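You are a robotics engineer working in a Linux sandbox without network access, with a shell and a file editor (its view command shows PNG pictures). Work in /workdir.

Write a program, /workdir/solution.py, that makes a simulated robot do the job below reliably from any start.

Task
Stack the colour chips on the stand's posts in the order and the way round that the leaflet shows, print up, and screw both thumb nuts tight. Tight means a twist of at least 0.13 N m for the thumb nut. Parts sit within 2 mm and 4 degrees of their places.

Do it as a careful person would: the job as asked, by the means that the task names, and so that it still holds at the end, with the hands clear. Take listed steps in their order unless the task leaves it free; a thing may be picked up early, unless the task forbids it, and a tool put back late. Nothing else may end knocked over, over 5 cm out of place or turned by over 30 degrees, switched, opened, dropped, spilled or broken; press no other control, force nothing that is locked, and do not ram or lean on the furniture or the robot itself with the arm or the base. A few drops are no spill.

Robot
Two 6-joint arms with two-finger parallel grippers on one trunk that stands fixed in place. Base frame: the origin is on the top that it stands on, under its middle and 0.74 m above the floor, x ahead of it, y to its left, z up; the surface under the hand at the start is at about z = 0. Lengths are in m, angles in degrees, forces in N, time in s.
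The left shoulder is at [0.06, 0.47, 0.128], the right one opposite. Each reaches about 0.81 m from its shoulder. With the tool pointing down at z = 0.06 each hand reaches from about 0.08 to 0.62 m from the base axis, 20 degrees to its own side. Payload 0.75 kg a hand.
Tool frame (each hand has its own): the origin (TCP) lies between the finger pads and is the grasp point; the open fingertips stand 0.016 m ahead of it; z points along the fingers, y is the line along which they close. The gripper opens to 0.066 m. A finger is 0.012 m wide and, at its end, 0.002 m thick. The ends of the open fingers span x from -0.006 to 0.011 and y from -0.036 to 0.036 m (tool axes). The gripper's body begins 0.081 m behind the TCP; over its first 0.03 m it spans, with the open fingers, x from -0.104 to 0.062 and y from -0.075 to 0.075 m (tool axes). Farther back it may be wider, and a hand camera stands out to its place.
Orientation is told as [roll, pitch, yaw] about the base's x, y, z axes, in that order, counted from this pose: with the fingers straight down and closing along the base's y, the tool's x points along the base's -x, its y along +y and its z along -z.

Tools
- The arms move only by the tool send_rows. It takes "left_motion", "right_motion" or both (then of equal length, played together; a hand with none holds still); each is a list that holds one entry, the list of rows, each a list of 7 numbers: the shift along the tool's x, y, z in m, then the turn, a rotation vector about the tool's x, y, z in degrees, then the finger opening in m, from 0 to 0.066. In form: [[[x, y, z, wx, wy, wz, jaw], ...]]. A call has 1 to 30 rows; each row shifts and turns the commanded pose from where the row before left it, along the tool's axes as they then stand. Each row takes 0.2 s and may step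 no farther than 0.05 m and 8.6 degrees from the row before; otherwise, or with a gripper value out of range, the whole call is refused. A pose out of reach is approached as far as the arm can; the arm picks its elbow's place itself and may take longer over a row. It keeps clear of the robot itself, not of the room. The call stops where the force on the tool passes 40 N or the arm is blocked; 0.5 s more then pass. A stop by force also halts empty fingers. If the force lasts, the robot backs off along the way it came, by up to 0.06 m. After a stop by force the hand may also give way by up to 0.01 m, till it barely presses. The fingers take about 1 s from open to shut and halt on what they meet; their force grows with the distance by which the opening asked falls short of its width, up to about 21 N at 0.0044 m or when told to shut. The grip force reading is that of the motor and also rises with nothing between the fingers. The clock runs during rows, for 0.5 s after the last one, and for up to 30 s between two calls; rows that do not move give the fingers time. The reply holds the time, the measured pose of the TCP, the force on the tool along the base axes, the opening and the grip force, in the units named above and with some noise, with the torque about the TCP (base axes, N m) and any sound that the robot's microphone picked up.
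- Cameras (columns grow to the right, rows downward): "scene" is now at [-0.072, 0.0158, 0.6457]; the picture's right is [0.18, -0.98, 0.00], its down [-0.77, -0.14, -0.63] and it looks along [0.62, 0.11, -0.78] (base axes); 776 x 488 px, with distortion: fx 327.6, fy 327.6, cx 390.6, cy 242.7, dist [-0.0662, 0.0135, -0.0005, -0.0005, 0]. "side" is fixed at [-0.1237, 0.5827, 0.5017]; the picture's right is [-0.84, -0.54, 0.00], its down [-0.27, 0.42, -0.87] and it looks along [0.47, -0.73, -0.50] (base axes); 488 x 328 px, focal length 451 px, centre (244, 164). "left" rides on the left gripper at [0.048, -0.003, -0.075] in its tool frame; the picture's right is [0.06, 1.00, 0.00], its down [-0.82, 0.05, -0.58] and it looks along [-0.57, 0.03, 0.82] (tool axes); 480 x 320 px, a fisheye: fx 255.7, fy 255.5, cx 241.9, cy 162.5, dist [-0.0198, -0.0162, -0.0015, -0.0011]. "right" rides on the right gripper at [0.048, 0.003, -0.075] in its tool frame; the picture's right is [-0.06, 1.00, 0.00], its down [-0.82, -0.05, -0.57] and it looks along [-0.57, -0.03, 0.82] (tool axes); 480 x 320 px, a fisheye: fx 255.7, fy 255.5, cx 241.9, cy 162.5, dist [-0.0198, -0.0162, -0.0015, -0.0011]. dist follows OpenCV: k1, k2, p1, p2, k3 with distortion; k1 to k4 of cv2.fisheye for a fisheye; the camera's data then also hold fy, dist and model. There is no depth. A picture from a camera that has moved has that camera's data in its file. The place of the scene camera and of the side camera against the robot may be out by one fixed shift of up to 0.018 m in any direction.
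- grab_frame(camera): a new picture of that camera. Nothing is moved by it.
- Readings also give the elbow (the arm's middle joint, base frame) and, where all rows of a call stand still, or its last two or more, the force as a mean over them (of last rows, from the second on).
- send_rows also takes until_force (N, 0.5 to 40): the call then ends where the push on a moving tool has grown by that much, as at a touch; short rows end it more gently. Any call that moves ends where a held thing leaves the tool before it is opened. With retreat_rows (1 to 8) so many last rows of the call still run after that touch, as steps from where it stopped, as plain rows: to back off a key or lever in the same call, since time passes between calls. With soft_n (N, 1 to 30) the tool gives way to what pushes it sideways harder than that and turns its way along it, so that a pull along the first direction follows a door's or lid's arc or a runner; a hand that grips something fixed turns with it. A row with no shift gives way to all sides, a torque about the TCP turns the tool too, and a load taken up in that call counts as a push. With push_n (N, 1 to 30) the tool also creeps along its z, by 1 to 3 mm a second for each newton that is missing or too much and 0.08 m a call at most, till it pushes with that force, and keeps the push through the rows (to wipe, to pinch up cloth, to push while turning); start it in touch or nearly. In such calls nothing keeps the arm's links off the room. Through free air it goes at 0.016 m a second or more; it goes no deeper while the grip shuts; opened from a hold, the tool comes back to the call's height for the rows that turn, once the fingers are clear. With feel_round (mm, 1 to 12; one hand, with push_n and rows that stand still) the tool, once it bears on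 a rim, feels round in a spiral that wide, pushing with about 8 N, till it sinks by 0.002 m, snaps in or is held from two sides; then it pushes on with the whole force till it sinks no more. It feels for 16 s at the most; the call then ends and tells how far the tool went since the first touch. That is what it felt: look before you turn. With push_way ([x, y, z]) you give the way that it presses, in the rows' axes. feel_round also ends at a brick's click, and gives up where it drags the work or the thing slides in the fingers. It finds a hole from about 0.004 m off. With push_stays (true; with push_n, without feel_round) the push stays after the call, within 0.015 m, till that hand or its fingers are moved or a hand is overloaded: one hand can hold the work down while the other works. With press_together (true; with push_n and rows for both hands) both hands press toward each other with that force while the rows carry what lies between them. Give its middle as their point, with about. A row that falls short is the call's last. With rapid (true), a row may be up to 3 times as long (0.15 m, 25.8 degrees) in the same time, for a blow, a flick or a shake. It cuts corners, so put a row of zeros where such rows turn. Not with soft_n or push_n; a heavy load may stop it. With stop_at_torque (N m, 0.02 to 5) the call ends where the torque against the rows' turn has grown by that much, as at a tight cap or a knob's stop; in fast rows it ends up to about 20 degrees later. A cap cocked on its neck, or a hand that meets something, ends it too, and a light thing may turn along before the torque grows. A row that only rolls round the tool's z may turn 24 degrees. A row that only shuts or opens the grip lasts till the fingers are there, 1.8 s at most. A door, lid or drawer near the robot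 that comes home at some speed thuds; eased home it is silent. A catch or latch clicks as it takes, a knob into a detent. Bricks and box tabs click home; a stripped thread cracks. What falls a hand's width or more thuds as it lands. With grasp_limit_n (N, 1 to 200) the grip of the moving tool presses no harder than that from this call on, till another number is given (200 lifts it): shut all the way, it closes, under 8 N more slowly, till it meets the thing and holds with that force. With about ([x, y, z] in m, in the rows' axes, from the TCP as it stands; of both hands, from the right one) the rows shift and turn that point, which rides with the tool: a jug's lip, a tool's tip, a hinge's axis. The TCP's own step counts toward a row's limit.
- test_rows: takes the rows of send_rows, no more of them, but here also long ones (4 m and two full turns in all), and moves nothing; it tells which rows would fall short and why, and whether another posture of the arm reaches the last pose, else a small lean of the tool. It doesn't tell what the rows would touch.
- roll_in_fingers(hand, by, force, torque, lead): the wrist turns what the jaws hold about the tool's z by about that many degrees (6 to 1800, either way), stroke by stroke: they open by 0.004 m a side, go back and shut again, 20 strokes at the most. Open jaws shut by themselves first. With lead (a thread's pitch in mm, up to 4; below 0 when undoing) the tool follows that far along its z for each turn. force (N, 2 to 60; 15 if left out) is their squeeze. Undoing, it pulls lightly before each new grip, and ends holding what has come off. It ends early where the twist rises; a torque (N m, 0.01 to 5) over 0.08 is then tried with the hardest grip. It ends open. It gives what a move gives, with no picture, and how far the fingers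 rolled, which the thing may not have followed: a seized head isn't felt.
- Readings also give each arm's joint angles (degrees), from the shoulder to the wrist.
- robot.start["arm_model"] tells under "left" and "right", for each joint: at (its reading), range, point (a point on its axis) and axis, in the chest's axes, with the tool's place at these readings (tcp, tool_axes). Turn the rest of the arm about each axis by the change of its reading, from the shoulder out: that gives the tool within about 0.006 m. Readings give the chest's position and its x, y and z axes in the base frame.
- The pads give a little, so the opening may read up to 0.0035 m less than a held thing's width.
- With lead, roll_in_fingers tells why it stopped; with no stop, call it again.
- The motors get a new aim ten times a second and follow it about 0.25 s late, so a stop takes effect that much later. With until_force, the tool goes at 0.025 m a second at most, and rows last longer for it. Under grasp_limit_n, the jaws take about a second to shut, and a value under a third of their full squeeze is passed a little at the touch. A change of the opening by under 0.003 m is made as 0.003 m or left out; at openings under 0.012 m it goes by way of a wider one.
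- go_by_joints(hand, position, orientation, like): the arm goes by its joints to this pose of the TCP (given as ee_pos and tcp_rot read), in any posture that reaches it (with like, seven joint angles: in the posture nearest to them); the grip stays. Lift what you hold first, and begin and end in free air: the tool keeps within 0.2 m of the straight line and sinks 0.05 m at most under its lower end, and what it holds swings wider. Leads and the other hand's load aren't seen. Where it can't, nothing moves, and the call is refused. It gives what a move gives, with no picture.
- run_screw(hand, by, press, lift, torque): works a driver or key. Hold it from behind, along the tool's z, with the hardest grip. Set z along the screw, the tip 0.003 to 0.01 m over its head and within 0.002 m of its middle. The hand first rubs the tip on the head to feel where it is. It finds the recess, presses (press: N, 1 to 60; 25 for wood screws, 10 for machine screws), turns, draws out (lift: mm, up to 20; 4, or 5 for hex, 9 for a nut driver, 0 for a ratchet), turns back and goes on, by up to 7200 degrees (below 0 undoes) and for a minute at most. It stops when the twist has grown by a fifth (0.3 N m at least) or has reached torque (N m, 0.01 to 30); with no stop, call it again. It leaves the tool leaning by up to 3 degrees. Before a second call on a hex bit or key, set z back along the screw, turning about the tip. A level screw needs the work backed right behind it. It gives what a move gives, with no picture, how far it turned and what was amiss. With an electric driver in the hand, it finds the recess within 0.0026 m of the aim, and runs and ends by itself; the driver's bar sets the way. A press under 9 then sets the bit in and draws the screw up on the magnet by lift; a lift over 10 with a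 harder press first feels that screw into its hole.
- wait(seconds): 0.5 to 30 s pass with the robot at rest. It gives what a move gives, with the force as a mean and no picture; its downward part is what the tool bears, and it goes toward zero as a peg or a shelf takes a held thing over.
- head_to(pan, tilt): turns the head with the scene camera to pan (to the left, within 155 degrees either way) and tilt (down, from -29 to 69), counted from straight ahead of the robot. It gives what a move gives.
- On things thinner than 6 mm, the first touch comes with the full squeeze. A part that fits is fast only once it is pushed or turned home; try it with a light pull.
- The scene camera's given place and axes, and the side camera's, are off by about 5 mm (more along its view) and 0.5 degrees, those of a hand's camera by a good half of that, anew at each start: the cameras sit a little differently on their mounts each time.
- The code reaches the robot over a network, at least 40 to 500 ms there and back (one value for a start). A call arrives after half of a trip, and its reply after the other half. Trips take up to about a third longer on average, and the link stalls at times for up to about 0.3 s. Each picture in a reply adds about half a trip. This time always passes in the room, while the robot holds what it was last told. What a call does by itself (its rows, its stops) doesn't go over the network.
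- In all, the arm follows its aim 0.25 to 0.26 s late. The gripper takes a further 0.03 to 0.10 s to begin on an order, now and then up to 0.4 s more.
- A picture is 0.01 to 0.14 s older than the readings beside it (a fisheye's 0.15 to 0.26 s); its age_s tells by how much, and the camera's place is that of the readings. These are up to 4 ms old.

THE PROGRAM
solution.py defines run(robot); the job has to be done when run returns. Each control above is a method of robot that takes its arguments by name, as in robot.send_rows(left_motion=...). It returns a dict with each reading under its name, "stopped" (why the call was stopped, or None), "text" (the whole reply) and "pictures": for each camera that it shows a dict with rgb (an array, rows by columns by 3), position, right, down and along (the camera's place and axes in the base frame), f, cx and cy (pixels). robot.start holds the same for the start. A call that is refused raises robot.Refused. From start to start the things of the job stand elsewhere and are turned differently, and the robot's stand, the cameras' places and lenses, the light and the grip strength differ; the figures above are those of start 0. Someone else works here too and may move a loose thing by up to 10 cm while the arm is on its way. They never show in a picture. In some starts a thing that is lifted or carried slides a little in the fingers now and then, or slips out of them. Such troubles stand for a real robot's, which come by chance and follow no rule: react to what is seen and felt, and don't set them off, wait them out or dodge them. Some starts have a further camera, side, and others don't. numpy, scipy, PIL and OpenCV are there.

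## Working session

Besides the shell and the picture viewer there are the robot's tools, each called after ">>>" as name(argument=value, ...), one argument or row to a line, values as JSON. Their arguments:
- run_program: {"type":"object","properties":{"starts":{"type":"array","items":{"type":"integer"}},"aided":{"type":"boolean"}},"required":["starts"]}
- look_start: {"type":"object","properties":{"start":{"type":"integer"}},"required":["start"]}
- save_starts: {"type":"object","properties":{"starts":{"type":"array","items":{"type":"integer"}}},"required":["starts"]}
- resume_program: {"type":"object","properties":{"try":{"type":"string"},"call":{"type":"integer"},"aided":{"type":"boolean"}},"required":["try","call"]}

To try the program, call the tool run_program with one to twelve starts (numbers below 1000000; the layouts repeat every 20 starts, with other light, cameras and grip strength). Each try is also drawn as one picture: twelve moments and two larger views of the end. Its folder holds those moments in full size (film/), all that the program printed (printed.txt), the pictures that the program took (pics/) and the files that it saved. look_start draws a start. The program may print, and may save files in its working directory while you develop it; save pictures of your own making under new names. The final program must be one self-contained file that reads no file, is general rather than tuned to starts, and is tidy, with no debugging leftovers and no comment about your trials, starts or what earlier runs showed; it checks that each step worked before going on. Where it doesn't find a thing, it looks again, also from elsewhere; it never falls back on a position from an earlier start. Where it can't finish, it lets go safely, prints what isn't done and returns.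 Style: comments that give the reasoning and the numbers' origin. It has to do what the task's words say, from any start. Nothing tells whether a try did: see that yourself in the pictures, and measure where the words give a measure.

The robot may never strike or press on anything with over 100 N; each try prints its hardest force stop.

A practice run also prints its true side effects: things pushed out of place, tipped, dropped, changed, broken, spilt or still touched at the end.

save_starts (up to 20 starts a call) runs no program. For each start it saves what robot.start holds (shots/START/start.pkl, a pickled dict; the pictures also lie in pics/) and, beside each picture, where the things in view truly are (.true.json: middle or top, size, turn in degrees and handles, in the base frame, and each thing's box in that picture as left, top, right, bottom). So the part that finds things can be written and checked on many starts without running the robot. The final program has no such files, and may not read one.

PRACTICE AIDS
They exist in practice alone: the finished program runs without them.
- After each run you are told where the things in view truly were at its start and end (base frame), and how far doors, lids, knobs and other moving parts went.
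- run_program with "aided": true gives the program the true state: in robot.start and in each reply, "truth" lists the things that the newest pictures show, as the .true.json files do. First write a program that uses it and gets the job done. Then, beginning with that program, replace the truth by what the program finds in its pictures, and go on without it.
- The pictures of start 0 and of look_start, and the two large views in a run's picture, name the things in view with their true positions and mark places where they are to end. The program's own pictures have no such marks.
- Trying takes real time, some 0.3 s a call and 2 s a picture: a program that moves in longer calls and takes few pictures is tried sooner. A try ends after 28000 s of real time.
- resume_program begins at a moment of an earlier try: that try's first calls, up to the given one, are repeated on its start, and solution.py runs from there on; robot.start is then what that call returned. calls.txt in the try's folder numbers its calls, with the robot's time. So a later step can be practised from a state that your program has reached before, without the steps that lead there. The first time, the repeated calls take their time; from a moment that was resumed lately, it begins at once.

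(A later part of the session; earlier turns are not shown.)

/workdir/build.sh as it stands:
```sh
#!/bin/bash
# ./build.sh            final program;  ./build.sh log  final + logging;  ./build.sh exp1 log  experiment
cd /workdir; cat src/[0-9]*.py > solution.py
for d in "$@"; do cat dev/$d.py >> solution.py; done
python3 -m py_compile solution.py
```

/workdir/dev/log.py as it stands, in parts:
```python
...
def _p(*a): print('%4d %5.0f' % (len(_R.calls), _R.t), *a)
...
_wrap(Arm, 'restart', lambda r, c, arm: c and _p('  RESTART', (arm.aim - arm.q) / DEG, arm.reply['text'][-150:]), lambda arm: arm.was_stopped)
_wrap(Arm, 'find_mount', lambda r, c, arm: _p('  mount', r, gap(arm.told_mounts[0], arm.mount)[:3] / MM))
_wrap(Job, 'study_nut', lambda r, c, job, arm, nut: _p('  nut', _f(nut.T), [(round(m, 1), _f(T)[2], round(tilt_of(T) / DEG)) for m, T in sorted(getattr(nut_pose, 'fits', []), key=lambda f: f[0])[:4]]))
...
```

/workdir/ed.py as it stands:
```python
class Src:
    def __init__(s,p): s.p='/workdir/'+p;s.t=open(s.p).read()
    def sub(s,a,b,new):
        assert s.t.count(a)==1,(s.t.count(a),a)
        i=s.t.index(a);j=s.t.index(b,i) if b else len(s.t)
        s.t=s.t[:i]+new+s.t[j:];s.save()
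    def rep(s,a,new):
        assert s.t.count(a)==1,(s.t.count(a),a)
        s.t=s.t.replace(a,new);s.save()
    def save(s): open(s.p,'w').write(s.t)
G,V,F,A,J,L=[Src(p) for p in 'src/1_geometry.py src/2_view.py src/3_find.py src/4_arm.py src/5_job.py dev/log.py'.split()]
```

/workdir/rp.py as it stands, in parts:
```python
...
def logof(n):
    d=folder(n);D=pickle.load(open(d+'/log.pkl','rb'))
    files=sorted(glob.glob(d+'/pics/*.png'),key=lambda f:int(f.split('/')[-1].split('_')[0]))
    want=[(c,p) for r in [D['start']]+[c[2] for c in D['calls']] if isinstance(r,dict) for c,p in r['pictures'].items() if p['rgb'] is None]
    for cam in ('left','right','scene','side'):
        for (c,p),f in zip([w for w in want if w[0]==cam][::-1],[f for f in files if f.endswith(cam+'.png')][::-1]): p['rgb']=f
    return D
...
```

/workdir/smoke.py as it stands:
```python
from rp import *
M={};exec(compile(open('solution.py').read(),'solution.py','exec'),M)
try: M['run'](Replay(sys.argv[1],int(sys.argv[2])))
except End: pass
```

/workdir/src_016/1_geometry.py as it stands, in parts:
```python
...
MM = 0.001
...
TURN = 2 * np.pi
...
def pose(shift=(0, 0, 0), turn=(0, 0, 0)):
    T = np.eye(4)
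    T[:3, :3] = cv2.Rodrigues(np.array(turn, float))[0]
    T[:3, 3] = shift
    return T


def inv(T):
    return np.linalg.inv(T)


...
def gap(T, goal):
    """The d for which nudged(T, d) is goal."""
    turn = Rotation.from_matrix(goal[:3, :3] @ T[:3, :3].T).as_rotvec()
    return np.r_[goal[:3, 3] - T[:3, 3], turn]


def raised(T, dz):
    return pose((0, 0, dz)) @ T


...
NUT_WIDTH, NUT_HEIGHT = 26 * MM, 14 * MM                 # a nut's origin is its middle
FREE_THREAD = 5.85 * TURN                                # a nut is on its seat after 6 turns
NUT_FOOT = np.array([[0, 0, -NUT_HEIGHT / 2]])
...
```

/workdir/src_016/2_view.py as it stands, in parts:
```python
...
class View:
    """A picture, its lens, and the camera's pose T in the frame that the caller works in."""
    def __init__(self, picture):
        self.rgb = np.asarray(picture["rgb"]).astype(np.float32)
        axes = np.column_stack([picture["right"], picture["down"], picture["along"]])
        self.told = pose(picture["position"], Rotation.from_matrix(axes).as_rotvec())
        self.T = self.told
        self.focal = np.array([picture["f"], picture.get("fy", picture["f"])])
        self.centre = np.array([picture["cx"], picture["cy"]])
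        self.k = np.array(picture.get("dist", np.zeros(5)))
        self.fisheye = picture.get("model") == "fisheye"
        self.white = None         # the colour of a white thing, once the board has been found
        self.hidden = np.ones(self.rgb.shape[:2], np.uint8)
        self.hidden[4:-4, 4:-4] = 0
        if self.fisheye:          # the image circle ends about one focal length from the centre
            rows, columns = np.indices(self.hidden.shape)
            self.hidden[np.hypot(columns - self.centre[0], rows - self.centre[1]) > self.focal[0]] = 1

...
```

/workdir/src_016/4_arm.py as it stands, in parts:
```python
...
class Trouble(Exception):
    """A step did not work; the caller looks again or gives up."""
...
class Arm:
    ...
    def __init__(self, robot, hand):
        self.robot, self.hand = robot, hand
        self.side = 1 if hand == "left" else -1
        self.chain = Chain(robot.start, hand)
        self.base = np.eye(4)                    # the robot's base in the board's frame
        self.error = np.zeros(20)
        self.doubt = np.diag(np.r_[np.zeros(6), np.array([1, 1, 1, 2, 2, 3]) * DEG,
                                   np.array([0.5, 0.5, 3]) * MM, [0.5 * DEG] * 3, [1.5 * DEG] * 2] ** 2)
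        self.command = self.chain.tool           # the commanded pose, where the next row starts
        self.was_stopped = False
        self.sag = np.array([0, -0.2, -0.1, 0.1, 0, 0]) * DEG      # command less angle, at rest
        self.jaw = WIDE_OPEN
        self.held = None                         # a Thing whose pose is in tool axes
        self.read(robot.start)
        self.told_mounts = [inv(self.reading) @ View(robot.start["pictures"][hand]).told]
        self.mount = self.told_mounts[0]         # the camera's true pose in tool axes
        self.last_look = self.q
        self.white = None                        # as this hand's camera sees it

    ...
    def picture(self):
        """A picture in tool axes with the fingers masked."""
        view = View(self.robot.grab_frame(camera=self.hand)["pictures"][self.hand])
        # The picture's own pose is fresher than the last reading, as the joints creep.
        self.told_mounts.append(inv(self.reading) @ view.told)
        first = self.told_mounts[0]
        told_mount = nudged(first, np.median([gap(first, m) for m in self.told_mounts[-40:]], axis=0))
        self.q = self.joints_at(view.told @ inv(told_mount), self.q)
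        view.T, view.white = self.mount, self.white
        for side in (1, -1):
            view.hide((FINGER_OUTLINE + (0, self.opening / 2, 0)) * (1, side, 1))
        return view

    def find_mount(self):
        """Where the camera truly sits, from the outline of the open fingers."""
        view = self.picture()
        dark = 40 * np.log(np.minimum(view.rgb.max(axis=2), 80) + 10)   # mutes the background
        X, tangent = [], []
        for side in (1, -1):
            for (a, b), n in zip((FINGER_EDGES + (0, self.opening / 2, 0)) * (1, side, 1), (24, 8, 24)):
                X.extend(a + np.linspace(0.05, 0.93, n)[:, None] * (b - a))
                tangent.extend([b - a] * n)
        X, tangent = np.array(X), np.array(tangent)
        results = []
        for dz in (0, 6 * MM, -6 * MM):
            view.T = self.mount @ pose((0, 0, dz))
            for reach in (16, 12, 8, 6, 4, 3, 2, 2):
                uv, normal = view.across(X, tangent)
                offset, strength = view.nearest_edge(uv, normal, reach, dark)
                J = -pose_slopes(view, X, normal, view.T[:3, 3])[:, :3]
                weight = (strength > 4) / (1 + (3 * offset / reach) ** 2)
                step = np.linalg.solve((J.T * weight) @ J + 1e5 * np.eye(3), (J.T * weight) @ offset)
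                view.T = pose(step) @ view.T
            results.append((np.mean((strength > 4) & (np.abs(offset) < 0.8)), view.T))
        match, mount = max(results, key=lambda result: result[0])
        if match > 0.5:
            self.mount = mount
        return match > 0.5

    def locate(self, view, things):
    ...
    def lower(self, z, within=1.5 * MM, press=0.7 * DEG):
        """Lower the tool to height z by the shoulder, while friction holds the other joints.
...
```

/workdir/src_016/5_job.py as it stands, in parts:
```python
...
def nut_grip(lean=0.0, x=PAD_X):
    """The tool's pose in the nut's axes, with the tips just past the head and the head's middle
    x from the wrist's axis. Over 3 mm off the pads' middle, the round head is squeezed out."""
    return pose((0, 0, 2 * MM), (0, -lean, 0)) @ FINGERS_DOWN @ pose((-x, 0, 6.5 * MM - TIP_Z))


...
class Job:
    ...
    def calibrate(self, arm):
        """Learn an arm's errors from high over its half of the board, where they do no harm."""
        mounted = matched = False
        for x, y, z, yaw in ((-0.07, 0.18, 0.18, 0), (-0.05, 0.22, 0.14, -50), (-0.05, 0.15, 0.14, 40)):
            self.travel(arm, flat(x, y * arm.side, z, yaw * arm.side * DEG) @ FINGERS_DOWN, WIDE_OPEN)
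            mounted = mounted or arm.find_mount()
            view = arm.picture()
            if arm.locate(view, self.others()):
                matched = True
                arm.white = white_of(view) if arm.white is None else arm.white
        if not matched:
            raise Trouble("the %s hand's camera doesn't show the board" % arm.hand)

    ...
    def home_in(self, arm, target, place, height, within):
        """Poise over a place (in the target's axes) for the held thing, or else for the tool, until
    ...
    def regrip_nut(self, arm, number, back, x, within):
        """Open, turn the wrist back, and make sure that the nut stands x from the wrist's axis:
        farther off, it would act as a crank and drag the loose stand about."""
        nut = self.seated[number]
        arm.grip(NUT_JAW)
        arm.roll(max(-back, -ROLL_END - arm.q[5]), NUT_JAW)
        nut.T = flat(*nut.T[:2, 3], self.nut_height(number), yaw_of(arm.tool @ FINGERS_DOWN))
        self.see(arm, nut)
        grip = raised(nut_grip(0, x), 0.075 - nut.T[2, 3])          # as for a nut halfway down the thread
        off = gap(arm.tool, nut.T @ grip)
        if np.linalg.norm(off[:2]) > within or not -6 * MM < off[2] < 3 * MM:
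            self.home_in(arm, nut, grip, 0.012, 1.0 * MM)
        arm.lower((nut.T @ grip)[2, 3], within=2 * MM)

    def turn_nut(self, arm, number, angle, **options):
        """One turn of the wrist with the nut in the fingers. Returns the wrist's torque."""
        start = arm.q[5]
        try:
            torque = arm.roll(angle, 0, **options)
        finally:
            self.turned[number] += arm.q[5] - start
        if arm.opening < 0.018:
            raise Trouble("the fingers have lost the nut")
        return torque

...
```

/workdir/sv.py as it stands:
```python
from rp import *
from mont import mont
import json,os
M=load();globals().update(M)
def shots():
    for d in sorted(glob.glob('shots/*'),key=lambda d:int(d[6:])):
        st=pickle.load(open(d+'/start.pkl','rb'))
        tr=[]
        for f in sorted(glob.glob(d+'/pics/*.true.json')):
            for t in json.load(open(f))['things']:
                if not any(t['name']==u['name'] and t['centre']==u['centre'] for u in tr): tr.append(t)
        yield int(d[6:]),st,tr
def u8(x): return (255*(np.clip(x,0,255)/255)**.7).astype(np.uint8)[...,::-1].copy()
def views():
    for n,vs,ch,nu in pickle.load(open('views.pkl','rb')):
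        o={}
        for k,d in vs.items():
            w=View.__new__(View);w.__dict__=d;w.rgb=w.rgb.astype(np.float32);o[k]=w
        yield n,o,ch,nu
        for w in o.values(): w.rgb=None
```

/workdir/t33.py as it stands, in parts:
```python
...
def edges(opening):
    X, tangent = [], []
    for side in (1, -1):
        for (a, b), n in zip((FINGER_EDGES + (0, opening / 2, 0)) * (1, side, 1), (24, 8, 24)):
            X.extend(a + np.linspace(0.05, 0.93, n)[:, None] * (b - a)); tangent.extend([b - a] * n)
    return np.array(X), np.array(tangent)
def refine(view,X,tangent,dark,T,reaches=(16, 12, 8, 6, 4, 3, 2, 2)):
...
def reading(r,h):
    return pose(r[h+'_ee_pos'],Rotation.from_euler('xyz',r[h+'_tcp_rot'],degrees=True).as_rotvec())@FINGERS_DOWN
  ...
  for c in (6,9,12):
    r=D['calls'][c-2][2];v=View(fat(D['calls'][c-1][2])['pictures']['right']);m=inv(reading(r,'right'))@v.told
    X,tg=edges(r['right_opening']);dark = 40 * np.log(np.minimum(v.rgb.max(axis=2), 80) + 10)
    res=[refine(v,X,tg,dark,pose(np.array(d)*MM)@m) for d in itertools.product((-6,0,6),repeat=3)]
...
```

View /workdir/v/s.png

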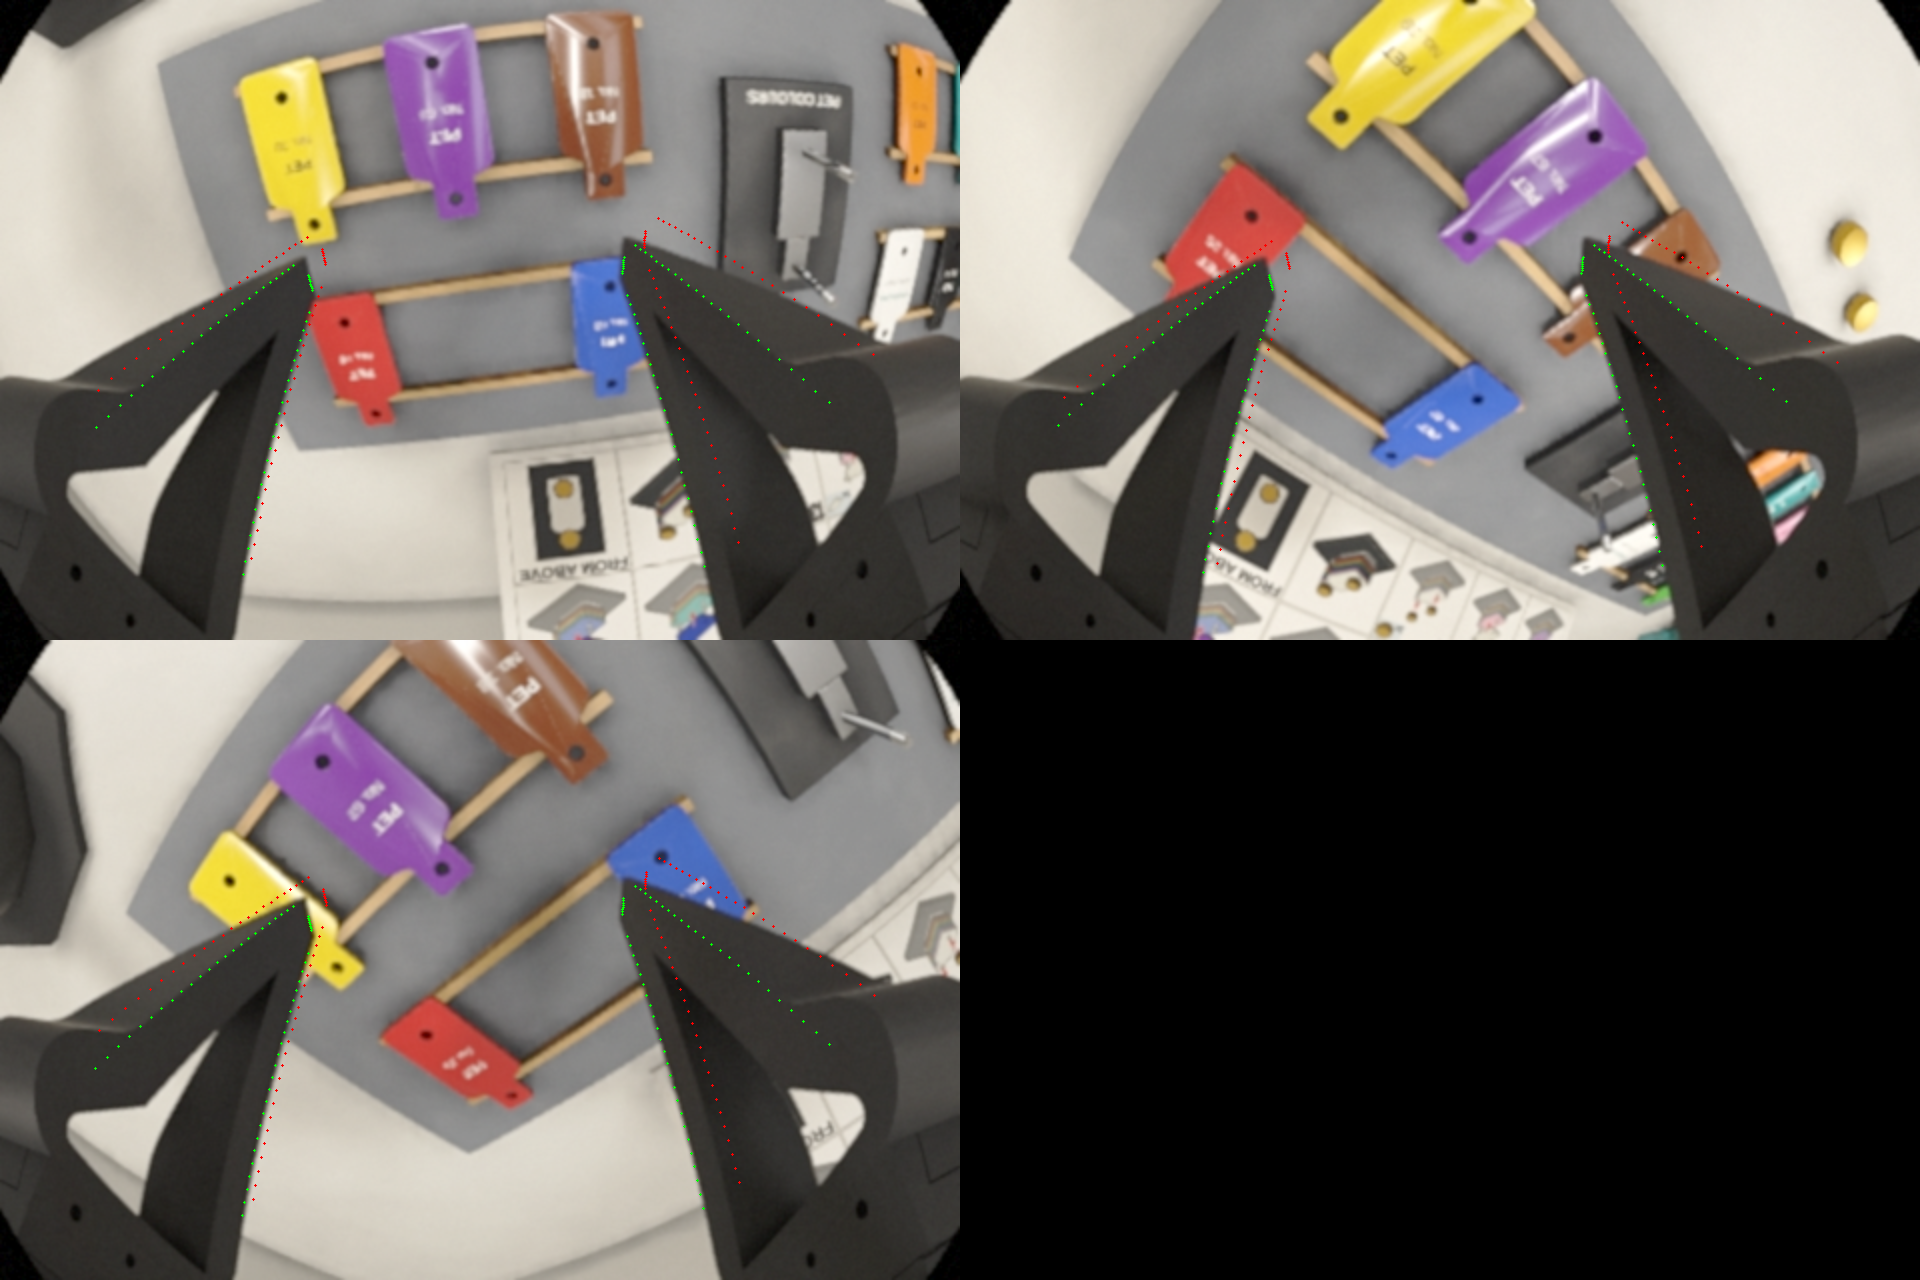

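```bash
cd /workdir; cat > t34.py <<'E'
from t33 import *
import time
ims=[]
for d in sorted(glob.glob('runs/01[56]_*')):
  n='%d:%s'%(int(d[5:8]),d.split('start')[1]);D=logof(n)
  for h in ('right','left'):
    st=D['start'];p=st['pictures'][h];axes=np.column_stack([p["right"], p["down"], p["along"]])
    m=inv(reading(st,h))@pose(p['position'],Rotation.from_matrix(axes).as_rotvec())
    cs=[i for i,c in enumerate(D['calls'][:26]) if c[0]=='grab_frame' and c[1]['camera']==h and D['calls'][i-1][0]!='grab_frame'][:3]
    out=[]
    for c in cs:
        r=D['calls'][c-1][2];v=View(fat(D['calls'][c][2])['pictures'][h])
        X,tg=edges(r[h+'_opening']);dark = 40 * np.log(np.minimum(v.rgb.max(axis=2), 80) + 10)
        t=time.time()
        res=[refine(v,X,tg,dark,pose(np.array(d)*MM)@m) for d in itertools.product((-5,0,5),repeat=3)]
        res.sort(key=lambda a:-a[0]);b=res[0]
        same=[np.linalg.norm(gap(b[1],a[1])[:3])<1*MM for a in res]
        out.append('%.2f %s n%2d alt %.2f'%(b[0],(gap(m,b[1])[:3]/MM).round(1),sum(same),max([a[0] for a,s in zip(res,same) if not s]+[0])))
    print(n,h[0],' | '.join(out),'%.1fs'%(time.time()-t))
E
python3 t34.py
```

```text
15:110 r 0.88 [-1.9  1.7  0.1] n 8 alt 0.48 | 0.80 [-1.8  1.7 -0.1] n 7 alt 0.52 | 0.81 [-1.8  1.7  0.4] n 7 alt 0.53 0.1s
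15:110 l 0.95 [ 2.6  0.4 -4.9] n 6 alt 0.64 | 0.89 [ 2.6  0.4 -5. ] n 5 alt 0.61 | 0.93 [ 2.6  0.4 -4.8] n 7 alt 0.66 0.1s
15:131 r 0.91 [ 1.7  1.7 -3.6] n 9 alt 0.48 | 0.91 [ 1.8  1.8 -4. ] n 8 alt 0.52 | 0.88 [ 1.7  1.8 -3.6] n 8 alt 0.52 0.1s
15:131 l 0.87 [-0.8 -1.5  4.2] n 9 alt 0.46 | 0.70 [-0.8 -1.6  4. ] n 7 alt 0.43 | 0.70 [-0.9 -1.6  4.6] n 7 alt 0.45 0.1s
15:153 r 0.85 [-2.1 -0.5  2.4] n 7 alt 0.47 | 0.73 [-2.  -0.5  1.9] n 6 alt 0.58 | 0.79 [-2.1 -0.5  2.6] n 7 alt 0.60 0.1s
15:153 l 0.94 [-2.1 -0.6  7.7] n 9 alt 0.48 | 0.88 [-2.  -0.7  7.5] n 6 alt 0.46 | 0.83 [-2.1 -0.7  8.1] n 6 alt 0.46 0.1s
15:174 r 0.92 [ 0.5  2.2 -0.7] n 9 alt 0.45 | 0.83 [ 0.6  2.2 -1.1] n 9 alt 0.62 | 0.81 [ 0.5  2.2 -0.7] n 7 alt 0.64 0.1s
15:174 l 0.91 [-2.5 -2.3  0.9] n 9 alt 0.47 | 0.81 [-2.4 -2.4  0.4] n 7 alt 0.41 | 0.79 [-2.5 -2.3  1.2] n12 alt 0.36 0.1s
15:196 r 0.91 [ 2.4  2.2 -7. ] n10 alt 0.48 | 0.89 [ 2.4  2.2 -7.2] n10 alt 0.49 | 0.76 [ 2.4  2.2 -6.7] n10 alt 0.63 0.1s
15:196 l 0.89 [2.1 4.4 1.9] n 8 alt 0.49 | 0.71 [2.1 4.3 1.6] n 6 alt 0.65 | 0.87 [2.1 4.4 2. ] n 6 alt 0.63 0.1s
15:21 r 0.93 [ 0.1 -1.4 -0.2] n 8 alt 0.62 | 0.86 [ 0.2 -1.4 -0.6] n 9 alt 0.46 | 0.79 [ 0.1 -1.4 -0. ] n 7 alt 0.47 0.1s
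15:21 l 0.93 [ 0.6 -4.2 -4.6] n 5 alt 0.65 | 0.80 [ 0.7 -4.3 -4.9] n 5 alt 0.58 | 0.85 [ 0.6 -4.2 -4.6] n 5 alt 0.53 0.1s
15:219 r 0.93 [ 0.1  1.6 -0.8] n 8 alt 0.49 | 0.89 [ 0.2  1.6 -1. ] n 8 alt 0.61 | 0.88 [ 0.1  1.6 -0.6] n 8 alt 0.66 0.1s
15:219 l 0.93 [1.2 2.9 0. ] n10 alt 0.51 | 0.88 [ 1.2  2.8 -0.1] n 7 alt 0.57 | 0.86 [1.2 2.9 0.3] n 9 alt 0.50 0.1s
15:224 r 0.82 [ 3.   4.  -1.5] n12 alt 0.41 | 0.79 [ 3.1  4.1 -2.1] n 8 alt 0.55 | 0.65 [ 2.9  4.1 -1.2] n 8 alt 0.57 0.1s
15:224 l 0.92 [-2.6  1.2  4.5] n11 alt 0.46 | 0.78 [-2.5  1.1  4.2] n 9 alt 0.57 | 0.88 [-2.6  1.2  4.6] n13 alt 0.62 0.1s
15:238 r 0.87 [ 0.4 -1.   0.4] n 8 alt 0.60 | 0.82 [ 0.5 -1.   0. ] n 8 alt 0.56 | 0.76 [ 0.5 -1.   0.2] n 5 alt 0.48 0.1s
15:238 l 0.90 [-4.4  0.1  2.3] n11 alt 0.62 | 0.85 [-4.3  0.1  2. ] n 9 alt 0.56 | 0.88 [-4.3  0.2  2.3] n 9 alt 0.65 0.1s
15:43 r 0.89 [-0.6  0.  -1.3] n 7 alt 0.58 | 0.86 [-0.4  0.  -2.1] n 9 alt 0.49 | 0.85 [-0.6  0.  -1.4] n 9 alt 0.54 0.1s
15:43 l 0.96 [-1.4  1.4 -1.8] n 8 alt 0.60 | 0.90 [-1.3  1.3 -2.1] n 8 alt 0.64 | 0.93 [-1.3  1.4 -1.7] n 9 alt 0.53 0.1s
15:65 r 0.91 [ 1.7  2.3 -1.2] n 7 alt 0.50 | 0.88 [ 1.8  2.4 -1.5] n 9 alt 0.51 | 0.79 [ 1.7  2.4 -0.9] n 7 alt 0.63 0.1s
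15:65 l 0.83 [-3.3  1.   4.5] n11 alt 0.64 | 0.74 [-3.2  1.   4.2] n 8 alt 0.62 | 0.85 [-3.3  1.   4.5] n11 alt 0.65 0.1s
15:88 r 0.85 [-1.2 -2.4 -2.3] n 9 alt 0.53 | 0.75 [-1.1 -2.5 -3. ] n 7 alt 0.61 | 0.77 [-1.2 -2.5 -2.1] n 7 alt 0.56 0.1s
15:88 l 0.94 [-0.7 -0.2 -1.8] n 7 alt 0.59 | 0.87 [-0.7 -0.2 -1.9] n 5 alt 0.56 | 0.87 [-0.7 -0.2 -1.7] n 7 alt 0.52 0.1s
16:301 r 0.92 [-3.2  2.   1.1] n 8 alt 0.54 | 0.84 [-3.1  2.   0.9] n 9 alt 0.49 | 0.76 [-3.1  2.   1.4] n 5 alt 0.58 0.1s
16:301 l 0.82 [ 4.1 -1.6 -0.8] n 7 alt 0.49 | 0.59 [ 4.2 -1.7 -1.3] n 6 alt 0.39 | 0.79 [ 4.1 -1.7 -0.6] n 6 alt 0.49 0.1s
16:322 r 0.84 [5.3 4.9 0.4] n 5 alt 0.47 | 0.80 [ 5.4  5.  -0. ] n 3 alt 0.59 | 0.62 [5.3 5.  0.7] n 4 alt 0.50 0.1s
16:322 l 0.93 [-4.6  3.  -0.3] n10 alt 0.62 | 0.80 [-4.5  3.1 -0.4] n10 alt 0.49 | 0.88 [-4.5  3.  -0.4] n10 alt 0.50 0.1s
16:343 r 0.92 [-0.7  3.3 -1.6] n 6 alt 0.49 | 0.84 [-0.5  3.3 -2.1] n 7 alt 0.42 | 0.73 [-0.7  3.3 -1.6] n 8 alt 0.57 0.1s
16:343 l 0.93 [ 1.3 -1.   2.1] n 7 alt 0.63 | 0.90 [ 1.4 -1.1  1.6] n 8 alt 0.48 | 0.88 [ 1.3 -1.1  2. ] n 7 alt 0.58 0.1s
16:364 r 0.90 [ 4.5 -0.1 -3.5] n 9 alt 0.57 | 0.85 [ 4.6 -0.1 -4. ] n 8 alt 0.61 | 0.76 [ 4.5 -0.  -3.3] n 9 alt 0.62 0.1s
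16:364 l 0.92 [-1.6  1.7  3.1] n11 alt 0.48 | 0.79 [-1.6  1.6  2.8] n 7 alt 0.62 | 0.80 [-1.6  1.7  3.1] n11 alt 0.50 0.1s
16:385 r 0.80 [-1.9 -1.6 -1.2] n 6 alt 0.62 | 0.79 [-1.9 -1.7 -1.8] n 5 alt 0.60 | 0.79 [-1.9 -1.6 -1. ] n 4 alt 0.56 0.1s
16:385 l 0.89 [2.8 2.9 1.7] n 8 alt 0.49 | 0.75 [2.8 2.9 1.5] n 7 alt 0.49 | 0.88 [2.7 2.9 1.8] n 7 alt 0.50 0.1s
16:406 r 0.88 [ 1.7  2.4 -2.7] n 7 alt 0.47 | 0.82 [ 1.8  2.5 -2.9] n 8 alt 0.49 | 0.79 [ 1.7  2.4 -2.4] n 7 alt 0.48 0.1s
16:406 l 0.92 [-1.  -1.5  0.9] n 9 alt 0.46 | 0.79 [-0.9 -1.5  0.5] n 7 alt 0.51 | 0.85 [-1.  -1.5  1.1] n 8 alt 0.46 0.1s
16:427 r 0.93 [ 1.9  0.3 -1. ] n 6 alt 0.64 | 0.90 [ 2.   0.3 -1.4] n 8 alt 0.65 | 0.83 [ 1.9  0.3 -1. ] n 7 alt 0.71 0.1s
16:427 l 0.93 [-3.  -0.2  6.3] n13 alt 0.61 | 0.88 [-3.  -0.3  6. ] n 9 alt 0.51 | 0.79 [-3.  -0.2  6.3] n10 alt 0.57 0.1s
16:448 r 0.88 [ 2.7 -2.   0.7] n 9 alt 0.54 | 0.88 [ 2.8 -2.   0.3] n 9 alt 0.61 | 0.80 [ 2.8 -2.   0.7] n 7 alt 0.54 0.1s
16:448 l 0.95 [ 1.5 -1.8  1.3] n10 alt 0.58 | 0.90 [ 1.6 -1.8  1. ] n10 alt 0.58 | 0.87 [ 1.5 -1.8  1.4] n10 alt 0.52 0.1s
16:469 r 0.86 [3.  0.3 0.8] n10 alt 0.50 | 0.73 [3.2 0.4 0.1] n 8 alt 0.56 | 0.72 [3.1 0.4 0.6] n 7 alt 0.55 0.1s
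16:469 l 0.93 [-3.1 -1.5  2.7] n11 alt 0.45 | 0.85 [-3.  -1.5  2.2] n10 alt 0.48 | 0.88 [-3.  -1.5  2.9] n11 alt 0.54 0.1s
16:490 r 0.80 [ 1.1  2.7 -0.7] n 8 alt 0.53 | 0.87 [ 1.2  2.8 -1.2] n 8 alt 0.50 | 0.75 [ 1.2  2.8 -0.8] n 8 alt 0.54 0.1s
16:490 l 0.84 [-0.6 -5.1  1.7] n 8 alt 0.46 | 0.75 [-0.5 -5.2  1.1] n 7 alt 0.50 | 0.88 [-0.6 -5.2  1.8] n 9 alt 0.44 0.1s
16:513 r 0.92 [-0.7  0.8  3.9] n 9 alt 0.48 | 0.88 [-0.5  0.8  3.2] n 8 alt 0.53 | 0.80 [-0.7  0.8  3.8] n 9 alt 0.51 0.1s
16:513 l 0.86 [ 2.1 -0.1  6.7] n 7 alt 0.46 | 0.66 [ 2.1 -0.2  6.6] n 3 alt 0.43 | 0.88 [ 2.1 -0.1  6.7] n 5 alt 0.50 0.1s
16:536 r 0.92 [-1.8  0.2  0.1] n 7 alt 0.54 | 0.84 [-1.8  0.2  0. ] n 6 alt 0.61 | 0.83 [-1.8  0.3  0.7] n 8 alt 0.57 0.1s
16:536 l 0.79 [-3.5 -1.9  4.6] n10 alt 0.48 | 0.70 [-3.4 -2.   4.2] n 9 alt 0.42 | 0.79 [-3.5 -1.9  4.7] n10 alt 0.49 0.1s
```

```bash
cd /workdir; cat > e.py <<'E'
from ed import *
A.rep('''        for dz in (0, 6 * MM, -6 * MM):
            view.T = self.mount @ pose((0, 0, dz))
''','''        for shift in itertools.product(np.arange(-8, 9, 4) * MM, repeat=3):      # a fit pulls in from 3 mm
            view.T = pose(shift) @ self.told_mounts[0]
''')
A.rep('''        if match > 0.5:
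            self.mount = mount
        return match > 0.5
''','''        if match > self.mount_match:
            self.mount_match, self.mount = match, mount
''')
A.rep('''        self.last_look = self.q
        self.white = None ''','''        self.mount_match = 0.0                   # share of the fingers' outline that bears it out
        self.last_look = self.q
        self.white = None ''')
J.rep("        mounted = matched = False\n","        matched = False\n")
J.rep("            mounted = mounted or arm.find_mount()\n","            if arm.mount_match < 0.78:           # wrong fits reach 0.7\n                arm.find_mount()\n")
J.rep('''        if not matched:
            raise Trouble("the %s hand's camera doesn't show the board" % arm.hand)''','''        if not matched or arm.mount_match < 0.5:
            raise Trouble("the %s hand's camera doesn't show the board and the fingers" % arm.hand)''')
J.sub("        grip = raised(nut_grip(0, x), 0.075","    def turn_nut",'''        grip = raised(nut_grip(0, x), max(0.075 - nut.T[2, 3], 0))       # the tips stay 5 mm over the stack
        for _ in range(3):
            off = gap(arm.tool, nut.T @ grip)
            if np.linalg.norm(off[:2]) > within or not -6 * MM < off[2] < 3 * MM:
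                self.home_in(arm, nut, grip, 0.012, 1.0 * MM)
            arm.lower((nut.T @ grip)[2, 3], within=2 * MM)
            if gap(arm.tool, nut.T @ grip)[2] < 3.5 * MM:      # any deeper, the pads' heels tilt and bind the nut
                break

''')
G.rep("FREE_THREAD = 5.85 * TURN","FREE_THREAD = 5.80 * TURN")
L.rep("_p('  mount', r,","_p('  mount', arm.mount_match,")
E
python3 e.py && ./build.sh log && python3 smoke.py 16:322 20 | grep -v '^$' | cut -c1-160 | head -30; grep -n -i -B6 -A3 "left the tool" runs/01[2-6]*/printed.txt | cut -c1-220 | head -40
```

```text
   0     0 SCENE_VIEWS
   4     6 CALIBRATE right
   6    17   mount 0.8482142857142857 [5.3  4.89 0.48]
   7    17     look r True 0.91 d [15.2  3.   1.8] tool [ -53.5 -174.3  180.8    1.4    3.1   -4.9] stand [-13.1   0.7   0.1] 1.00
   9    20     look r True 0.88 d [-0.2  0.6 -0.5] tool [ -45.1 -225.4  141.3    0.5   -0.5   50.1] stand [-13.2   0.6   0.1] 0.99
DIVERGED at 10 grab_frame send_rows
runs/014_start15/printed.txt-132- 134   277     look r True 0.89 d [-0.6  0.3  0.1] tool [-153.5  -94.4  115.9   -1.   -17.3   -8.3] stand [-18.   -9.4 -25.8] 0.49
runs/014_start15/printed.txt-133- 136   283     look r True 0.82 d [ 0.1 -0.2 -0.5] tool [-150.5  -86.7   41.     3.6  -18.7   -9.1] stand [-18.   -9.4 -25.8] 0.43
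runs/014_start15/printed.txt-134- 136   283     miss 0.7 res [-0.01 -0.17 -0.14  0.15  0.2  -0.25] sag [-0.   -0.5  -0.23  0.03 -0.06 -0.08]
runs/014_start15/printed.txt-135- 137   287     lower True -1.6 F [0.1, -4.1, 0.6]
runs/014_start15/printed.txt-136- 138   289     grip 0 0.0245 tool [-153.9  -95.    19.    -1.3  -17.3   -8.4]
runs/014_start15/printed.txt-137- 139   289     look r True 0.77 d [ 0.4 -0.5 -0.5] tool [-153.4  -95.3   18.6   -1.3  -17.4   -8.4] held [  1.3  -0.9 -10.    0.  -17.7   0. ] 0.00
runs/014_start15/printed.txt:138:Trying again: the right hand: stopped in row 5 (right hand): the held thing left the tool; the commanded pose is now the measured one
runs/014_start15/printed.txt-139- 141   293     grip 0 0.0 tool [-153.7  -93.9   68.3   -0.7  -17.3   -9.3]
runs/014_start15/printed.txt-140- 142   295     grip 0.04 0.0399 tool [-153.1  -93.3   68.4   -0.6  -17.5   -9.4]
runs/014_start15/printed.txt-141- 144   298   RESTART [-0.03 -0.01  0.01 -0.22 -0.12  0.07] , -0.5059, 0.4319]
```

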